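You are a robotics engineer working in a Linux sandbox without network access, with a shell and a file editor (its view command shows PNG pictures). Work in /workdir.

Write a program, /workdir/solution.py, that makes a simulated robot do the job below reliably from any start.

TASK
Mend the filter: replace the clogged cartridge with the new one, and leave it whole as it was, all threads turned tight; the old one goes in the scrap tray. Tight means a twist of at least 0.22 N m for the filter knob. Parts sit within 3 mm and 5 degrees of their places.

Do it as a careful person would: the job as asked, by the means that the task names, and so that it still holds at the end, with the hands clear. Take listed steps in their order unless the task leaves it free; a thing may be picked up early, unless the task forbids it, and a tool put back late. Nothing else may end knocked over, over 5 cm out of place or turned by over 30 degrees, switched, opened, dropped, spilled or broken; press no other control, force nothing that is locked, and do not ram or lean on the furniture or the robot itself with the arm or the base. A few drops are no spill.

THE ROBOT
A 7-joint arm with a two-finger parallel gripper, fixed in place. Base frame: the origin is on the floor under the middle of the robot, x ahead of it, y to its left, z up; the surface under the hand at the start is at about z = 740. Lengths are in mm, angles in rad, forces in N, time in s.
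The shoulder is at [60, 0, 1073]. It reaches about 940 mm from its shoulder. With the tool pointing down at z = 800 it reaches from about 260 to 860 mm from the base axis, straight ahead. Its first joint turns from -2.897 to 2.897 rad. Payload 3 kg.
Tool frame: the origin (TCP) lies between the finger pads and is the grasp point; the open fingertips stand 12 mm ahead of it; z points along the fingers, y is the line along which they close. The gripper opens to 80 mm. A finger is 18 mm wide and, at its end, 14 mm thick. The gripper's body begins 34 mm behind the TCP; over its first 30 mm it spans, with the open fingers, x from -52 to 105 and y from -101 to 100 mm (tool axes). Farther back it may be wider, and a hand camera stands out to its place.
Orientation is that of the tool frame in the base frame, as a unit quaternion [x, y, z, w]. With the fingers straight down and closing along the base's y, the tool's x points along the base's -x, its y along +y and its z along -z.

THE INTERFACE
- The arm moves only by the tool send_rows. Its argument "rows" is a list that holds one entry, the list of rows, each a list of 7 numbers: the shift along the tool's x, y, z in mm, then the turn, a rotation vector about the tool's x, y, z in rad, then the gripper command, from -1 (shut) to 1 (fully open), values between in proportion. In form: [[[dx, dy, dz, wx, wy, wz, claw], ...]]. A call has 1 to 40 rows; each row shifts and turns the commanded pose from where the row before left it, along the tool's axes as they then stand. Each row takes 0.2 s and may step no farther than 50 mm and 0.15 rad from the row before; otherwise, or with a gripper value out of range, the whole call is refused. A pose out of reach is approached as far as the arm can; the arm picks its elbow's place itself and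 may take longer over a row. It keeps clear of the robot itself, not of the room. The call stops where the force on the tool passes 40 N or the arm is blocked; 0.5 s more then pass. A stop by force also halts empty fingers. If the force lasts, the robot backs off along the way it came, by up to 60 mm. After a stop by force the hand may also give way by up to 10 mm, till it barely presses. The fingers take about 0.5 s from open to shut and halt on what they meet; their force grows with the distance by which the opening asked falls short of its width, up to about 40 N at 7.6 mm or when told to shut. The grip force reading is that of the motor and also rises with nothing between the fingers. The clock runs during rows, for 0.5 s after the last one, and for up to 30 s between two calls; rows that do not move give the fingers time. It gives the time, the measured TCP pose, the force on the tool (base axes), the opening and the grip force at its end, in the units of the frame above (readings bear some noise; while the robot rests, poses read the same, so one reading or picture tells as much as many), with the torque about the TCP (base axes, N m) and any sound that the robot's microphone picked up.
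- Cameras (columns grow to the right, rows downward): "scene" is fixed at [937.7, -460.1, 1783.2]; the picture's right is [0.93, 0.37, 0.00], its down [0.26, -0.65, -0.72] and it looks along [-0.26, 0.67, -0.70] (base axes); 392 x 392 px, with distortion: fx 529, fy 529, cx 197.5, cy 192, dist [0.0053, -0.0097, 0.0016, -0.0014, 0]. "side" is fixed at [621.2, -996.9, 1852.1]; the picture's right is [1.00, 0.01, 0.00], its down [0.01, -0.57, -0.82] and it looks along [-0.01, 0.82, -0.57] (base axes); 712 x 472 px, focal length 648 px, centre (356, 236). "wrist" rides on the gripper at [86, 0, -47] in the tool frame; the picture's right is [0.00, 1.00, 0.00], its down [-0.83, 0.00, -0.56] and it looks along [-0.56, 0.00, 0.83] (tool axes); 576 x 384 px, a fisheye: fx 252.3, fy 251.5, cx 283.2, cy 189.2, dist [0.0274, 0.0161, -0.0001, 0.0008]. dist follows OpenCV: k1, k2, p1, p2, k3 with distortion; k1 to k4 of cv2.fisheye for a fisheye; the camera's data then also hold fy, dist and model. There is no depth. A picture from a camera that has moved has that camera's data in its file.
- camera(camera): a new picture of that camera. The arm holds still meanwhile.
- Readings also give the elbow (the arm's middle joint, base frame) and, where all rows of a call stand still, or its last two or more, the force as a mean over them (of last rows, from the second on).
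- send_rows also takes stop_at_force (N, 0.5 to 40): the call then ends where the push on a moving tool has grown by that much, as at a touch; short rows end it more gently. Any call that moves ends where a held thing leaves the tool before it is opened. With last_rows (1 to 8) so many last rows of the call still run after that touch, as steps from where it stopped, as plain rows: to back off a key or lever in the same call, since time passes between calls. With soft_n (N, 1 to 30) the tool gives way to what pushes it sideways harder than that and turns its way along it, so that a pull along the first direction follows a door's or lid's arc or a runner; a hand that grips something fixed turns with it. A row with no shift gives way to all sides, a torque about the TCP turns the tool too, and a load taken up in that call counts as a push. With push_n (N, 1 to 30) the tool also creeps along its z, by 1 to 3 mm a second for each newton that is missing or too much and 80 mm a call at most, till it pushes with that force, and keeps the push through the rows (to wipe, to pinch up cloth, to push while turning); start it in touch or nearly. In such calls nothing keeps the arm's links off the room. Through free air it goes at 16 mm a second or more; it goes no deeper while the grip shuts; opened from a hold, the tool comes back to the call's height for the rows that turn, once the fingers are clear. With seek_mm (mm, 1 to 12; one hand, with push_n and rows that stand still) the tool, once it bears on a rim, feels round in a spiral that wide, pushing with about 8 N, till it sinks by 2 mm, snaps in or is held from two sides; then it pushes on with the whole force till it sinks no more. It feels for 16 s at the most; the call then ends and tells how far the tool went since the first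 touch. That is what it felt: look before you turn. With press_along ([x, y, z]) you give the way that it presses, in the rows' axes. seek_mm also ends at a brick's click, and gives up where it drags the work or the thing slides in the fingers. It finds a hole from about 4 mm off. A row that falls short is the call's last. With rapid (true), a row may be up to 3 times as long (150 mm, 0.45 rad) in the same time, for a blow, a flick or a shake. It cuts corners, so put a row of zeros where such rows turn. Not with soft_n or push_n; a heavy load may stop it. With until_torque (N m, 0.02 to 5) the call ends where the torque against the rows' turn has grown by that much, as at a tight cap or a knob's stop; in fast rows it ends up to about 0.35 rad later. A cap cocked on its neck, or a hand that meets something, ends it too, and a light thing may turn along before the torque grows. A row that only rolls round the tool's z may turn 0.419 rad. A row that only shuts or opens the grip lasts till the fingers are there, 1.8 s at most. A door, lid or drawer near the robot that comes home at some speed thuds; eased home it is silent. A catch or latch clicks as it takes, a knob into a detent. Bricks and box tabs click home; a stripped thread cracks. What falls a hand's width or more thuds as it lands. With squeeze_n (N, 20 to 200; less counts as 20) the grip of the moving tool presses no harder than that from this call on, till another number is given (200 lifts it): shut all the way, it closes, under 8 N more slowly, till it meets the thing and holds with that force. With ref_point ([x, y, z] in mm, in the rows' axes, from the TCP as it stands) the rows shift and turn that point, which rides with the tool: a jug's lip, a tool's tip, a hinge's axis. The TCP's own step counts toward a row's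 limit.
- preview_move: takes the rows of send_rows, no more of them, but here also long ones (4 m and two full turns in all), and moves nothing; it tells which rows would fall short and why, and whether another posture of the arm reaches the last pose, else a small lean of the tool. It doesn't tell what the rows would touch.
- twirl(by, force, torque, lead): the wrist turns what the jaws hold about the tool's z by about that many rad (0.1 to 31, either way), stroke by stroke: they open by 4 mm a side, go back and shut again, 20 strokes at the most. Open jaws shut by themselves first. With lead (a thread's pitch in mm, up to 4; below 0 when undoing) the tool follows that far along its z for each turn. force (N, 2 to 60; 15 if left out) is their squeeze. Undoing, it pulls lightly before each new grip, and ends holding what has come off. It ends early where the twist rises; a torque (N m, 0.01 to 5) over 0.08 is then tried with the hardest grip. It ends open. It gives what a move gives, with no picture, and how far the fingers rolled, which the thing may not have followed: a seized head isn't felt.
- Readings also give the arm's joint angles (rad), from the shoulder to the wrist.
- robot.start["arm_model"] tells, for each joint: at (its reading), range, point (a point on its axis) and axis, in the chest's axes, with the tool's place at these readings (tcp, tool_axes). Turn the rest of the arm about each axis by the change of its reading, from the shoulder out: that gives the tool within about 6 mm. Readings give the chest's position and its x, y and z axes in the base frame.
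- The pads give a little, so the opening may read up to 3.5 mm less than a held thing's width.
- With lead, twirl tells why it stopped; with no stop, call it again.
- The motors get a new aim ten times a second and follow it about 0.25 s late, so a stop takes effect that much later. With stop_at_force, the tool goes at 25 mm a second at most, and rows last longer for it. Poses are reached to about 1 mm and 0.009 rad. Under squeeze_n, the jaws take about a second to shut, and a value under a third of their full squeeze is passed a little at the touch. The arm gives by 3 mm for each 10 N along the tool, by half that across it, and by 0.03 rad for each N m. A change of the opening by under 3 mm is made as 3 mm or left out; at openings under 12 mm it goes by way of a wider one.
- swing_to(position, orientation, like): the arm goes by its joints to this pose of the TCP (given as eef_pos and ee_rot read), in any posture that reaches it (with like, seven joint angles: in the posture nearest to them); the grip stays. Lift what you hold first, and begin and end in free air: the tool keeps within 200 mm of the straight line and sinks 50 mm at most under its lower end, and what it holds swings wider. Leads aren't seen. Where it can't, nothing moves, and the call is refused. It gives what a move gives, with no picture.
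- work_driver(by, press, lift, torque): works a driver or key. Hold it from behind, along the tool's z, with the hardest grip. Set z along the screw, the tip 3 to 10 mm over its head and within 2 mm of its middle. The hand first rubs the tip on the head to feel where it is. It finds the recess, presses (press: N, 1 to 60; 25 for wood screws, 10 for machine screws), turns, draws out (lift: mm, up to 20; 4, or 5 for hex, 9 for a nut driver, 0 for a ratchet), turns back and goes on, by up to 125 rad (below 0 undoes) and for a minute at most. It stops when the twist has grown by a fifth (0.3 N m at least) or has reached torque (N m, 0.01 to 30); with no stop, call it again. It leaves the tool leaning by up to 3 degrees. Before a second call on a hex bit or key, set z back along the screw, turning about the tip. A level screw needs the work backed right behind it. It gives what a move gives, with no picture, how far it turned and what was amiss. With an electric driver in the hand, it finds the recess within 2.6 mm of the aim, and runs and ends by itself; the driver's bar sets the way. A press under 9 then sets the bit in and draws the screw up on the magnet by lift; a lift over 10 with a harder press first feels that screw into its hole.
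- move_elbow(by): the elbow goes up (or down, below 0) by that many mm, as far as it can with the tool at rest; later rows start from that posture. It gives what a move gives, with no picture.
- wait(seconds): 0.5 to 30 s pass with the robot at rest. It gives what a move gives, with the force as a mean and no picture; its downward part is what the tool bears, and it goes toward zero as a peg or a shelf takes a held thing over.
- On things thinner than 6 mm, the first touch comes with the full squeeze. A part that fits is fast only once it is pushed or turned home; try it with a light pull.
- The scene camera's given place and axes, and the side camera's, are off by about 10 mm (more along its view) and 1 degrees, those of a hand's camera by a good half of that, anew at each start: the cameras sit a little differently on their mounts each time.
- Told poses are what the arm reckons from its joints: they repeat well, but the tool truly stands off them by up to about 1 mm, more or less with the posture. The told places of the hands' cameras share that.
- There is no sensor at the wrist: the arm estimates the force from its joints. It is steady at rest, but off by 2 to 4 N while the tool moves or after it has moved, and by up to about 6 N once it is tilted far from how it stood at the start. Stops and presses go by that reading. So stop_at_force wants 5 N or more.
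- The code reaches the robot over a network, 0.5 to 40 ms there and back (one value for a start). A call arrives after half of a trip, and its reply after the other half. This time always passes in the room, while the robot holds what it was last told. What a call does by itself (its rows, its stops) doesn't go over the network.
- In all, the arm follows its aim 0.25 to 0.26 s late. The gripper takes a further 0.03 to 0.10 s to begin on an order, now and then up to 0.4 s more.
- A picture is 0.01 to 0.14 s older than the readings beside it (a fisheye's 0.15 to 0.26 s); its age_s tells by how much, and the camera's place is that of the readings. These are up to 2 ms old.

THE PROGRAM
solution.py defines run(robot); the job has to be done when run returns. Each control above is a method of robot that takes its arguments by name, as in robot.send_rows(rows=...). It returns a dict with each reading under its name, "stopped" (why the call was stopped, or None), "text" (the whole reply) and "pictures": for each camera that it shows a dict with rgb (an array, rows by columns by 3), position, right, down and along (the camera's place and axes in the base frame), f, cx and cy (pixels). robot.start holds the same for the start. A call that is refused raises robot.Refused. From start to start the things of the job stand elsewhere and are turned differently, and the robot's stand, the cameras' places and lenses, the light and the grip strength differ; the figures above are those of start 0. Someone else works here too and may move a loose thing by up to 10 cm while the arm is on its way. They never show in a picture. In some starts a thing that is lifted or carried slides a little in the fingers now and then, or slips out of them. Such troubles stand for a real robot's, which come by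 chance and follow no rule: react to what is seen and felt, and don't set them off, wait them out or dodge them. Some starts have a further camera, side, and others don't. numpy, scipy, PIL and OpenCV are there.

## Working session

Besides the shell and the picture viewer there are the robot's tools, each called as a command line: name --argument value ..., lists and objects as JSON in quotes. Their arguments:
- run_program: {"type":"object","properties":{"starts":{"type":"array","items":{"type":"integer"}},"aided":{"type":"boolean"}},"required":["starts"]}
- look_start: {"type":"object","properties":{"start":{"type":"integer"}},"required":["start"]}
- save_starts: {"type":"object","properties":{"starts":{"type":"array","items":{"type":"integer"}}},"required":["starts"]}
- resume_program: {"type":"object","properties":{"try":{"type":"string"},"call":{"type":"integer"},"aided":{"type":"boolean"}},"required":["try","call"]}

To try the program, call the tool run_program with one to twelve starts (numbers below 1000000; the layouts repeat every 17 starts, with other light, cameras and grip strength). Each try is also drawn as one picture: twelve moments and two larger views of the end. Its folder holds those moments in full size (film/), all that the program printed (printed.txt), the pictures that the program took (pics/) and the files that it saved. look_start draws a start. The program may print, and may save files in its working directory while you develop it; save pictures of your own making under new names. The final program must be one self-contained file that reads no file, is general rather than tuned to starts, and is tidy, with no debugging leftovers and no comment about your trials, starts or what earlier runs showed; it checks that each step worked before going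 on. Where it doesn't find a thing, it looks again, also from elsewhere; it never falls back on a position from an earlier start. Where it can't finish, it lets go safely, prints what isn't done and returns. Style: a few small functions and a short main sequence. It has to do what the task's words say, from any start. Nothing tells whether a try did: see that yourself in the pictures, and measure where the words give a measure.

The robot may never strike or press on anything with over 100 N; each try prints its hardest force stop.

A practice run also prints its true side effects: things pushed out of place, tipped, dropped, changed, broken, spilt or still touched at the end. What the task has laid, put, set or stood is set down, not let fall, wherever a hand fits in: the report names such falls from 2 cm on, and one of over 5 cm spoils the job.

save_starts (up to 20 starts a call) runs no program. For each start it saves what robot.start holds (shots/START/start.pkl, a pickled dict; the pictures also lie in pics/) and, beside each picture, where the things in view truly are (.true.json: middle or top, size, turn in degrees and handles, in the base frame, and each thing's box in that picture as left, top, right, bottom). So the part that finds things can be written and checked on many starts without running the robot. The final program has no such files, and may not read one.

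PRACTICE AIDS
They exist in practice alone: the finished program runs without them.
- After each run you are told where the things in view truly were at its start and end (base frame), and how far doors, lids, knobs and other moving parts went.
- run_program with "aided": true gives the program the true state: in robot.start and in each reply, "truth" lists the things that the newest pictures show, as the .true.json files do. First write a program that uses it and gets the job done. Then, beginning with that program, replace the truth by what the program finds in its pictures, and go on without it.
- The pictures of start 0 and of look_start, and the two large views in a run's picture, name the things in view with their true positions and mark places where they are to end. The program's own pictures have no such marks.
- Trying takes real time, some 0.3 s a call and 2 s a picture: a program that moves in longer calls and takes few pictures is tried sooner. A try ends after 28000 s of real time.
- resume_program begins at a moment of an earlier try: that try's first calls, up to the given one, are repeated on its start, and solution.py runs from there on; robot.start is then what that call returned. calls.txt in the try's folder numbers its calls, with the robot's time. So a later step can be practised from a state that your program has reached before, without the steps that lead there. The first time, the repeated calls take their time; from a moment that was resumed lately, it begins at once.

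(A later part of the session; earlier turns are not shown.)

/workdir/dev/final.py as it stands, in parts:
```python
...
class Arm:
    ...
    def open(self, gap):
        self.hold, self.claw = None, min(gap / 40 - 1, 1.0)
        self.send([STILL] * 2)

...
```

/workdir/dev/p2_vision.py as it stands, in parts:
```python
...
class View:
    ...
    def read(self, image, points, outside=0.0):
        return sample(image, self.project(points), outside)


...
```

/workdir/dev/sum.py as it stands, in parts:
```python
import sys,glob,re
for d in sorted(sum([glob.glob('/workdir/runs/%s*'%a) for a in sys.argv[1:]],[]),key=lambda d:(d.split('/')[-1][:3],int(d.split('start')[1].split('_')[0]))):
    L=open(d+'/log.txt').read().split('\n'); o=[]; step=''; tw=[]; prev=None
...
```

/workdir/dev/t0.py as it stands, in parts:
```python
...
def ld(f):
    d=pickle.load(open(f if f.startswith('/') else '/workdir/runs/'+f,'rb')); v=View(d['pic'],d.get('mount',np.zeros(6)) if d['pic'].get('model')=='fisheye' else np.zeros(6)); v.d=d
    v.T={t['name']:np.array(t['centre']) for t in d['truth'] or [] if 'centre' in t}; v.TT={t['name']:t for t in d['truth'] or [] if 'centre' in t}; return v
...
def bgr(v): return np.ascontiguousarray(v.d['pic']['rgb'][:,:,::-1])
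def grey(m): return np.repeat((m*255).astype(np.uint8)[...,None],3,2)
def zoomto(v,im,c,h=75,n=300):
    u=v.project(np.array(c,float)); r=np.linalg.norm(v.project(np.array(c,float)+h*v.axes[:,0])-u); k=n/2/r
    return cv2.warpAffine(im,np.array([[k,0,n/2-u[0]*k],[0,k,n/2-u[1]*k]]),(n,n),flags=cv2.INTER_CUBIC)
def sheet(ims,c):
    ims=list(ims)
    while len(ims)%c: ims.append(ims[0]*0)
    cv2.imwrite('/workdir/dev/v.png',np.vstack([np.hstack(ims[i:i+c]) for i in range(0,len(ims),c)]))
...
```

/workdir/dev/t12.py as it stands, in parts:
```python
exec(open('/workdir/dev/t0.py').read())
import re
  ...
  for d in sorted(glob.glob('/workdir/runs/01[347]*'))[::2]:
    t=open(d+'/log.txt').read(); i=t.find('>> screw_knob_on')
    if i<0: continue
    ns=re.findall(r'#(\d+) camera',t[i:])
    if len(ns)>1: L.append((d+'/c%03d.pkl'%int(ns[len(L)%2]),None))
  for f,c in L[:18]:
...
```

run_program --starts '[1,2,3,4,5,7,9,10,11,12,27,26]' --aided true

```text
start 1: the program ran to its end; ended at 274 s after 55 calls; force stops 0; side effects: none; picture: runs/018_start1/film.png
truly, at the start (base frame, mm): cartridge middle [588.0, 543.0, 789.0], turned 37.0 degrees; clear filter housing middle [385.0, 548.0, 818.0], turned -45.0 degrees; filter knob middle [385.0, 548.0, 883.0], turned -45.0 degrees; clogged cartridge middle [385.0, 548.0, 813.0], turned -45.0 degrees; scrap tray top [144.0, 606.0, 744.0], turned -21.0 degrees; scrap tray middle [144.0, 606.0, 752.0], turned -21.0 degrees
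truly, at the end (base frame, mm):

start 2: the program ran to its end; ended at 313 s after 70 calls; force stops 0; side effects: none; picture: runs/018_start2/film.png
truly, at the start (base frame, mm): cartridge middle [648.0, -582.0, 789.0], turned 177.0 degrees; clear filter housing middle [610.0, -435.0, 818.0], turned -90.0 degrees; filter knob middle [610.0, -435.0, 883.0], turned -90.0 degrees; clogged cartridge middle [610.0, -435.0, 813.0], turned -90.0 degrees; scrap tray top [508.0, -151.0, 744.0], turned -74.0 degrees; scrap tray middle [508.0, -151.0, 752.0], turned -74.0 degrees
truly, at the end (base frame, mm): cartridge middle [648.0, -582.0, 789.0], turned 177.0 degrees; clear filter housing middle [610.0, -435.0, 818.0], turned -90.0 degrees; filter knob middle [495.0, -397.0, 751.0], turned -180.0 degrees; clogged cartridge middle [610.0, -435.0, 813.0], turned -90.0 degrees; scrap tray top [508.0, -151.0, 744.0], turned -74.0 degrees; filter base middle [612.0, -444.0, 813.0], turned -90.0 degrees; torch canister middle [600.0, -730.0, 775.0], turned -90.0 degrees; scrap tray middle [508.0, -151.0, 752.0], turned -74.0 degrees; filter leaflet middle [894.0, -515.0, 873.0], turned -90.0 degrees; torch basket middle [595.0, -820.0, 775.0], turned -90.0 degrees

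start 3: the program ran to its end; ended at 264 s after 52 calls; force stops 0; side effects: none; picture: runs/018_start3/film.png
truly, at the start (base frame, mm): cartridge middle [902.0, 17.0, 789.0], turned -39.0 degrees; clear filter housing middle [774.0, 159.0, 818.0], turned -45.0 degrees; filter knob middle [774.0, 159.0, 883.0], turned -45.0 degrees; clogged cartridge middle [774.0, 159.0, 813.0], turned -45.0 degrees; scrap tray top [586.0, 429.0, 744.0], turned -77.0 degrees; scrap tray middle [586.0, 429.0, 752.0], turned -77.0 degrees
truly, at the end (base frame, mm): cartridge middle [902.0, 17.0, 789.0], turned -39.0 degrees; clear filter housing middle [774.0, 159.0, 818.0], turned -45.0 degrees; filter knob middle [848.0, 86.0, 751.0], turned 48.0 degrees; clogged cartridge middle [774.0, 159.0, 813.0], turned -45.0 degrees; scrap tray top [586.0, 429.0, 744.0], turned -77.0 degrees; filter base middle [782.0, 154.0, 813.0], turned -45.0 degrees; torch canister middle [976.0, -57.0, 775.0], turned -45.0 degrees; filter leaflet middle [1032.0, 303.0, 873.0], turned -45.0 degrees; torch basket middle [1036.0, -124.0, 775.0], turned -45.0 degrees; bamboo stem middle [1075.0, -198.0, 785.0], turned -45.0 degrees; rattan collar middle [1124.0, -142.0, 748.0], turned -45.0 degrees; bamboo torch leaflet middle [1271.0, 63.0, 873.0], turned -45.0 degrees

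start 4: the program ran to its end; ended at 278 s after 53 calls; force stops 0; side effects: none; picture: runs/018_start4/film.png
truly, at the start (base frame, mm): cartridge middle [861.0, 263.0, 789.0], turned -105.0 degrees; clear filter housing middle [704.0, 301.0, 818.0], turned -45.0 degrees; filter knob middle [704.0, 301.0, 883.0], turned -45.0 degrees; clogged cartridge middle [704.0, 301.0, 813.0], turned -45.0 degrees; scrap tray top [478.0, 460.0, 744.0], turned -65.0 degrees
truly, at the end (base frame, mm): cartridge middle [861.0, 263.0, 789.0], turned -105.0 degrees; clear filter housing middle [703.0, 301.0, 818.0], turned -44.0 degrees; filter knob middle [626.0, 210.0, 754.0], turned 176.0 degrees; clogged cartridge middle [703.0, 301.0, 813.0], turned -44.0 degrees; scrap tray top [478.0, 460.0, 744.0], turned -65.0 degrees; filter base middle [710.0, 296.0, 813.0], turned -44.0 degrees; torch canister middle [905.0, 85.0, 775.0], turned -45.0 degrees; filter leaflet middle [961.0, 445.0, 873.0], turned -45.0 degrees; scrap tray middle [478.0, 460.0, 752.0], turned -65.0 degrees; torch basket middle [965.0, 18.0, 775.0], turned -45.0 degrees; bamboo stem middle [1004.0, -57.0, 785.0], turned -45.0 degrees

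start 5: the program ran to its end; ended at 394 s after 112 calls; force stops 0; side effects: none; picture: runs/018_start5/film.png
truly, at the start (base frame, mm): cartridge middle [817.0, 85.0, 789.0], turned -148.0 degrees; clear filter housing middle [739.0, 265.0, 818.0], turned -45.0 degrees; filter knob middle [739.0, 265.0, 883.0], turned -45.0 degrees; clogged cartridge middle [739.0, 265.0, 813.0], turned -45.0 degrees; scrap tray top [491.0, 385.0, 744.0], turned -29.0 degrees
truly, at the end (base frame, mm): cartridge middle [817.0, 85.0, 789.0], turned -148.0 degrees; clear filter housing middle [740.0, 266.0, 818.0], turned -54.0 degrees; filter knob middle [433.0, 309.0, 751.0], turned -127.0 degrees; clogged cartridge middle [740.0, 266.0, 813.0], turned -46.0 degrees; scrap tray top [491.0, 385.0, 744.0], turned -29.0 degrees; scrap tray middle [491.0, 385.0, 752.0], turned -29.0 degrees; filter base middle [747.0, 261.0, 813.0], turned -45.0 degrees; syrup caddy leaflet middle [758.0, 651.0, 873.0], turned 135.0 degrees

start 7: the program ran to its end; ended at 262 s after 52 calls; force stops 0; side effects: wf knob on the floor; picture: runs/018_start7/film.png
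truly, at the start (base frame, mm): cartridge middle [782.0, 172.0, 789.0], turned -85.0 degrees; clear filter housing middle [704.0, 300.0, 818.0], turned -45.0 degrees; filter knob middle [704.0, 300.0, 883.0], turned -45.0 degrees; clogged cartridge middle [704.0, 300.0, 813.0], turned -45.0 degrees; scrap tray top [555.0, 544.0, 744.0], turned -35.0 degrees
truly, at the end (base frame, mm): cartridge middle [782.0, 172.0, 789.0], turned -85.0 degrees; clear filter housing middle [703.0, 300.0, 818.0], turned -45.0 degrees; filter knob middle [533.0, -520.0, 11.0], turned -9.0 degrees; clogged cartridge middle [703.0, 300.0, 813.0], turned -45.0 degrees; scrap tray top [555.0, 544.0, 744.0], turned -35.0 degrees

start 9: the program crashed; ended at 240 s after 40 calls; force stops 0; side effects: none; picture: runs/018_start9/film.png
truly, at the start (base frame, mm): cartridge middle [490.0, 289.0, 789.0], turned -33.0 degrees; clear filter housing middle [633.0, 301.0, 818.0], turned -45.0 degrees; filter knob middle [633.0, 301.0, 883.0], turned -45.0 degrees; clogged cartridge middle [633.0, 301.0, 813.0], turned -45.0 degrees; scrap tray top [422.0, 449.0, 744.0], turned -65.0 degrees; scrap tray middle [422.0, 449.0, 752.0], turned -65.0 degrees
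truly, at the end (base frame, mm): cartridge middle [490.0, 289.0, 789.0], turned -33.0 degrees; clear filter housing middle [633.0, 300.0, 818.0], turned -45.0 degrees; filter knob middle [633.0, 300.0, 889.0], turned -6.0 degrees; clogged cartridge middle [633.0, 300.0, 813.0], turned -45.0 degrees; scrap tray top [422.0, 449.0, 744.0], turned -65.0 degrees; filter base middle [641.0, 295.0, 813.0], turned -45.0 degrees; filter leaflet middle [890.0, 445.0, 873.0], turned -45.0 degrees; scrap tray middle [422.0, 449.0, 752.0], turned -65.0 degrees; torch canister middle [834.0, 85.0, 775.0], turned -45.0 degrees; syrup caddy leaflet middle [651.0, 687.0, 873.0], turned 135.0 degrees; torch basket middle [894.0, 18.0, 775.0], turned -45.0 degrees
Traceback (most recent call last):
  File "solution.py", line 1294, in run
    survey(b); find_part(b,b.knob); unscrew(b); arm.hold=None; arm.rise()
                                                               ~~~~~~~~^^
  File "solution.py", line 600, in rise
    self.move(self.pose().at(z), within=6)
    ~~~~~~~~~^^^^^^^^^^^^^^^^^^^^^^^^^^^^^
  File "solution.py", line 596, in move
    raise Trouble(f"the arm fell short of a pose ({self.stopped or 'out of reach'})")
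<run_path>.Trouble: the arm fell short of a pose (stopped in row 4: the held thing left the tool; the commanded pose is now the measured one)

start 10: the program ran to its end; ended at 307 s after 73 calls; force stops 0; side effects: none; picture: runs/018_start10/film.png
truly, at the start (base frame, mm): cartridge middle [866.0, 98.0, 789.0], turned -3.0 degrees; clear filter housing middle [704.0, 230.0, 818.0], turned -45.0 degrees; filter knob middle [704.0, 230.0, 883.0], turned -45.0 degrees; clogged cartridge middle [704.0, 230.0, 813.0], turned -45.0 degrees; scrap tray top [579.0, 479.0, 744.0], turned -72.0 degrees
truly, at the end (base frame, mm): cartridge middle [866.0, 98.0, 789.0], turned -3.0 degrees; clear filter housing middle [704.0, 230.0, 818.0], turned -45.0 degrees; filter knob middle [637.0, 29.0, 758.0], turned 67.0 degrees; clogged cartridge middle [703.0, 230.0, 813.0], turned -45.0 degrees; scrap tray top [579.0, 479.0, 744.0], turned -72.0 degrees; filter base middle [711.0, 225.0, 813.0], turned -45.0 degrees; filter leaflet middle [961.0, 374.0, 873.0], turned -45.0 degrees; torch canister middle [905.0, 14.0, 775.0], turned -45.0 degrees; scrap tray middle [579.0, 479.0, 752.0], turned -72.0 degrees; syrup caddy leaflet middle [722.0, 616.0, 873.0], turned 135.0 degrees; torch basket middle [965.0, -53.0, 775.0], turned -45.0 degrees; yellow syrup bottle middle [1068.0, 544.0, 803.0], turned 141.0 degrees; blue syrup bottle middle [1126.0, 486.0, 803.0], turned 138.0 degrees

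start 11: the program ran to its end; ended at 278 s after 53 calls; force stops 0; side effects: none; picture: runs/018_start11/film.png
truly, at the start (base frame, mm): cartridge middle [663.0, 149.0, 789.0], turned 57.0 degrees; clear filter housing middle [633.0, 300.0, 818.0], turned -45.0 degrees; filter knob middle [633.0, 300.0, 883.0], turned -45.0 degrees; clogged cartridge middle [633.0, 300.0, 813.0], turned -45.0 degrees; scrap tray top [509.0, 506.0, 744.0], turned -38.0 degrees
truly, at the end (base frame, mm): cartridge middle [663.0, 149.0, 789.0], turned 57.0 degrees; clear filter housing middle [633.0, 300.0, 818.0], turned -45.0 degrees; filter knob middle [195.0, -46.0, 64.0], turned 130.0 degrees; clogged cartridge middle [633.0, 300.0, 813.0], turned -45.0 degrees; scrap tray top [509.0, 506.0, 744.0], turned -38.0 degrees; filter base middle [641.0, 295.0, 813.0], turned -45.0 degrees

start 12: the program ran to its end; ended at 344 s after 89 calls; force stops 0; side effects: none; picture: runs/018_start12/film.png
truly, at the start (base frame, mm): cartridge middle [654.0, 269.0, 789.0], turned -110.0 degrees; clear filter housing middle [527.0, 407.0, 818.0], turned -45.0 degrees; filter knob middle [527.0, 407.0, 883.0], turned -45.0 degrees; clogged cartridge middle [527.0, 407.0, 813.0], turned -45.0 degrees; scrap tray top [299.0, 520.0, 744.0], turned -31.0 degrees; scrap tray middle [299.0, 520.0, 752.0], turned -31.0 degrees; filter base middle [534.0, 401.0, 813.0], turned -45.0 degrees
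truly, at the end (base frame, mm): cartridge middle [654.0, 269.0, 789.0], turned -110.0 degrees; clear filter housing middle [527.0, 406.0, 818.0], turned -45.0 degrees; filter knob middle [464.0, 213.0, 758.0], turned -88.0 degrees; clogged cartridge middle [527.0, 407.0, 813.0], turned -45.0 degrees; scrap tray top [299.0, 520.0, 744.0], turned -31.0 degrees; filter base middle [534.0, 401.0, 813.0], turned -45.0 degrees

start 27: the program crashed; ended at 268 s after 49 calls; force stops 0; side effects: none; picture: runs/018_start27/film.png
truly, at the start (base frame, mm): cartridge middle [866.0, 98.0, 789.0], turned -3.0 degrees; clear filter housing middle [704.0, 230.0, 818.0], turned -45.0 degrees; filter knob middle [704.0, 230.0, 883.0], turned -45.0 degrees; clogged cartridge middle [704.0, 230.0, 813.0], turned -45.0 degrees; scrap tray top [579.0, 479.0, 744.0], turned -72.0 degrees
truly, at the end (base frame, mm): cartridge middle [866.0, 98.0, 789.0], turned -3.0 degrees; clear filter housing middle [704.0, 230.0, 818.0], turned -45.0 degrees; filter knob middle [692.0, 26.0, 751.0], turned 116.0 degrees; clogged cartridge middle [704.0, 230.0, 813.0], turned -45.0 degrees; scrap tray top [579.0, 479.0, 744.0], turned -72.0 degrees; torch canister middle [905.0, 14.0, 775.0], turned -45.0 degrees; filter base middle [711.0, 225.0, 813.0], turned -45.0 degrees; torch basket middle [965.0, -53.0, 775.0], turned -45.0 degrees; bamboo stem middle [1004.0, -127.0, 785.0], turned -45.0 degrees; filter leaflet middle [961.0, 374.0, 873.0], turned -45.0 degrees
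Traceback (most recent call last):
  File "solution.py", line 1303, in run
    arm.send([(rng.uniform(-12,12),rng.uniform(-12,12),0,0,0,0)]*2+[STILL]*8); arm.rise()
                                                                               ~~~~~~~~^^
  File "solution.py", line 600, in rise
    self.move(self.pose().at(z), within=6)
    ~~~~~~~~~^^^^^^^^^^^^^^^^^^^^^^^^^^^^^
  File "solution.py", line 596, in move
    raise Trouble(f"the arm fell short of a pose ({self.stopped or 'out of reach'})")
<run_path>.Trouble: the arm fell short of a pose (out of reach)

start 26: the program ran to its end; ended at 353 s after 88 calls; force stops 0; side effects: none; picture: runs/018_start26/film.png
truly, at the start (base frame, mm): cartridge middle [491.0, 289.0, 789.0], turned -33.0 degrees; clear filter housing middle [633.0, 300.0, 818.0], turned -45.0 degrees; filter knob middle [633.0, 300.0, 883.0], turned -45.0 degrees; clogged cartridge middle [633.0, 300.0, 813.0], turned -45.0 degrees; scrap tray top [423.0, 449.0, 744.0], turned -65.0 degrees; filter base middle [641.0, 295.0, 813.0], turned -45.0 degrees; scrap tray middle [423.0, 449.0, 752.0], turned -65.0 degrees
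truly, at the end (base frame, mm): cartridge middle [491.0, 289.0, 789.0], turned -33.0 degrees; clear filter housing middle [633.0, 300.0, 818.0], turned -45.0 degrees; filter knob middle [623.0, 109.0, 758.0], turned -103.0 degrees; clogged cartridge middle [633.0, 300.0, 813.0], turned -45.0 degrees; scrap tray top [423.0, 449.0, 744.0], turned -65.0 degrees; filter base middle [641.0, 295.0, 813.0], turned -45.0 degrees
```

```bash
cd /workdir/dev && grep -H "EXP" ../runs/018*/log.txt | sed 's/..\/runs\/018_//;s/\/log.txt//' | cut -c1-120; cat > t13.py <<'E'
exec(open('/workdir/dev/t0.py').read())
import re
ims=[]
for d in sorted(glob.glob('/workdir/runs/%s*'%sys.argv[1])):
    for m in re.finditer(r'EXP plumb (\d+) (\S+) (\S+)',open(d+'/log.txt').read()):
        v=ld(d+'/c%03d.pkl'%int(m[1])); c=np.array([float(m[2]),float(m[3]),755]); k=v.TT.get('filter knob')
        a=zoomto(v,bgr(v),c,40,200); cv2.putText(a,'%s/%s t%s'%(d.split('start')[1],m[1],k and k['tilt']),(2,14),0,0.5,(255,255,255))
        ims+=[a,zoomto(v,grey(v.colour['grey']),c,40,200)]
sheet(ims[:48],8)
E
python t13.py 018
```

```text
start1:EXP drop 60 0.4695802980753445
start1:EXP over 53 332.5 428.1 704.25 [7.44 7.63]
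start1:EXP plumb 55 333.6 429.6 724.5 [7.58 7.71]
start1:EXP too near
start10:EXP drop 170 -0.3591806240890096
start10:EXP over 52 636.1 30.2 409.5 [5.66 6.04]
start10:EXP plumb 54 636.1 30.2 409.5 [5.66 6.04]
start10:EXP gap 36.2
start10:EXP drop 100 -0.1520493917898642
start10:EXP over 71 796.6 287.6 423.0 [3.67 9.87]
start10:EXP plumb 73 796.6 287.6 423.0 [3.67 9.87]
start10:EXP too near
start11:EXP drop 170 -0.16613668393811465
start11:EXP lost
start12:EXP drop 100 -0.5609854237088054
start12:EXP over 52 459.2 143.6 760.5 [7.7  7.95]
start12:EXP plumb 54 461.4 144.2 769.5 [7.74 8.05]
start12:EXP gap 0.0
start12:EXP drop 100 0.3241832538642748
start12:EXP over 69 374.2 175.0 751.5 [7.73 7.87]
start12:EXP plumb 71 375.8 176.2 769.5 [7.71 8.06]
start12:EXP gap 35.6
start12:EXP set down
start12:EXP lost
start2:EXP drop 60 -0.36807122329675906
start2:EXP over 51 364.2 -312.4 738.0 [7.63 7.87]
start2:EXP plumb 53 365.9 -314.2 729.0 [7.52 7.83]
start2:EXP gap 36.7
start2:EXP drop 100 0.4382224624926738
start2:EXP over 68 493.1 -396.1 783.0 [7.9  7.99]
start2:EXP plumb 70 493.7 -396.4 767.25 [7.72 8.02]
start2:EXP too near
start26:EXP drop 100 -0.3624810944289795
start26:EXP over 51 577.1 -17.1 749.25 [7.71 7.82]
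start26:EXP plumb 53 579.2 -18.1 639.0 [6.59 7.94]
start26:EXP gap 35.5
start26:EXP drop 100 -0.4397011563762609
start26:EXP over 68 547.7 72.0 767.25 [7.78 7.96]
start26:EXP plumb 70 549.8 72.1 699.75 [7.48 7.69]
start26:EXP gap 35.9
start26:EXP set down
start26:EXP lost
start27:EXP drop 60 -0.6308292140213045
start3:EXP drop 170 0.22442359248578525
start3:EXP over 50 844.3 84.0 780.75 [7.87 8.02]
start3:EXP plumb 52 844.1 84.0 778.5 [7.79 8.07]
start3:EXP too near
start4:EXP drop 170 0.298205132485694
start4:EXP over 51 624.0 208.1 816.75 [7.88 8.39]
start4:EXP plumb 53 624.5 208.6 657.0 [6.71 7.93]
start4:EXP too near
start5:EXP drop 60 -0.2325440910845129
start5:EXP over 52 456.3 193.0 686.25 [6.9  8.12]
start5:EXP plumb 54 457.6 192.8 560.25 [6.28 7.51]
start5:EXP gap 37.9
start5:EXP drop 100 -0.26586903565789066
start5:EXP over 69 565.0 78.1 774.0 [7.86 7.95]
start5:EXP plumb 71 567.1 78.2 726.75 [7.55 7.77]
start5:EXP gap 36.7
start5:EXP set down
start5:EXP over 93 598.1 182.9 454.5 [5.22 7.51]
start5:EXP plumb 95 599.6 184.0 535.5 [5.49 7.9 ]
start5:EXP gap 37.0
start5:EXP drop 100 -0.15653498585103276
start5:EXP over 110 431.5 306.6 738.0 [7.49 7.95]
start5:EXP plumb 112 432.3 308.0 792.0 [7.92 8.07]
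start5:EXP too near
start7:EXP drop 170 -0.30861783111109115
start7:EXP lost
```

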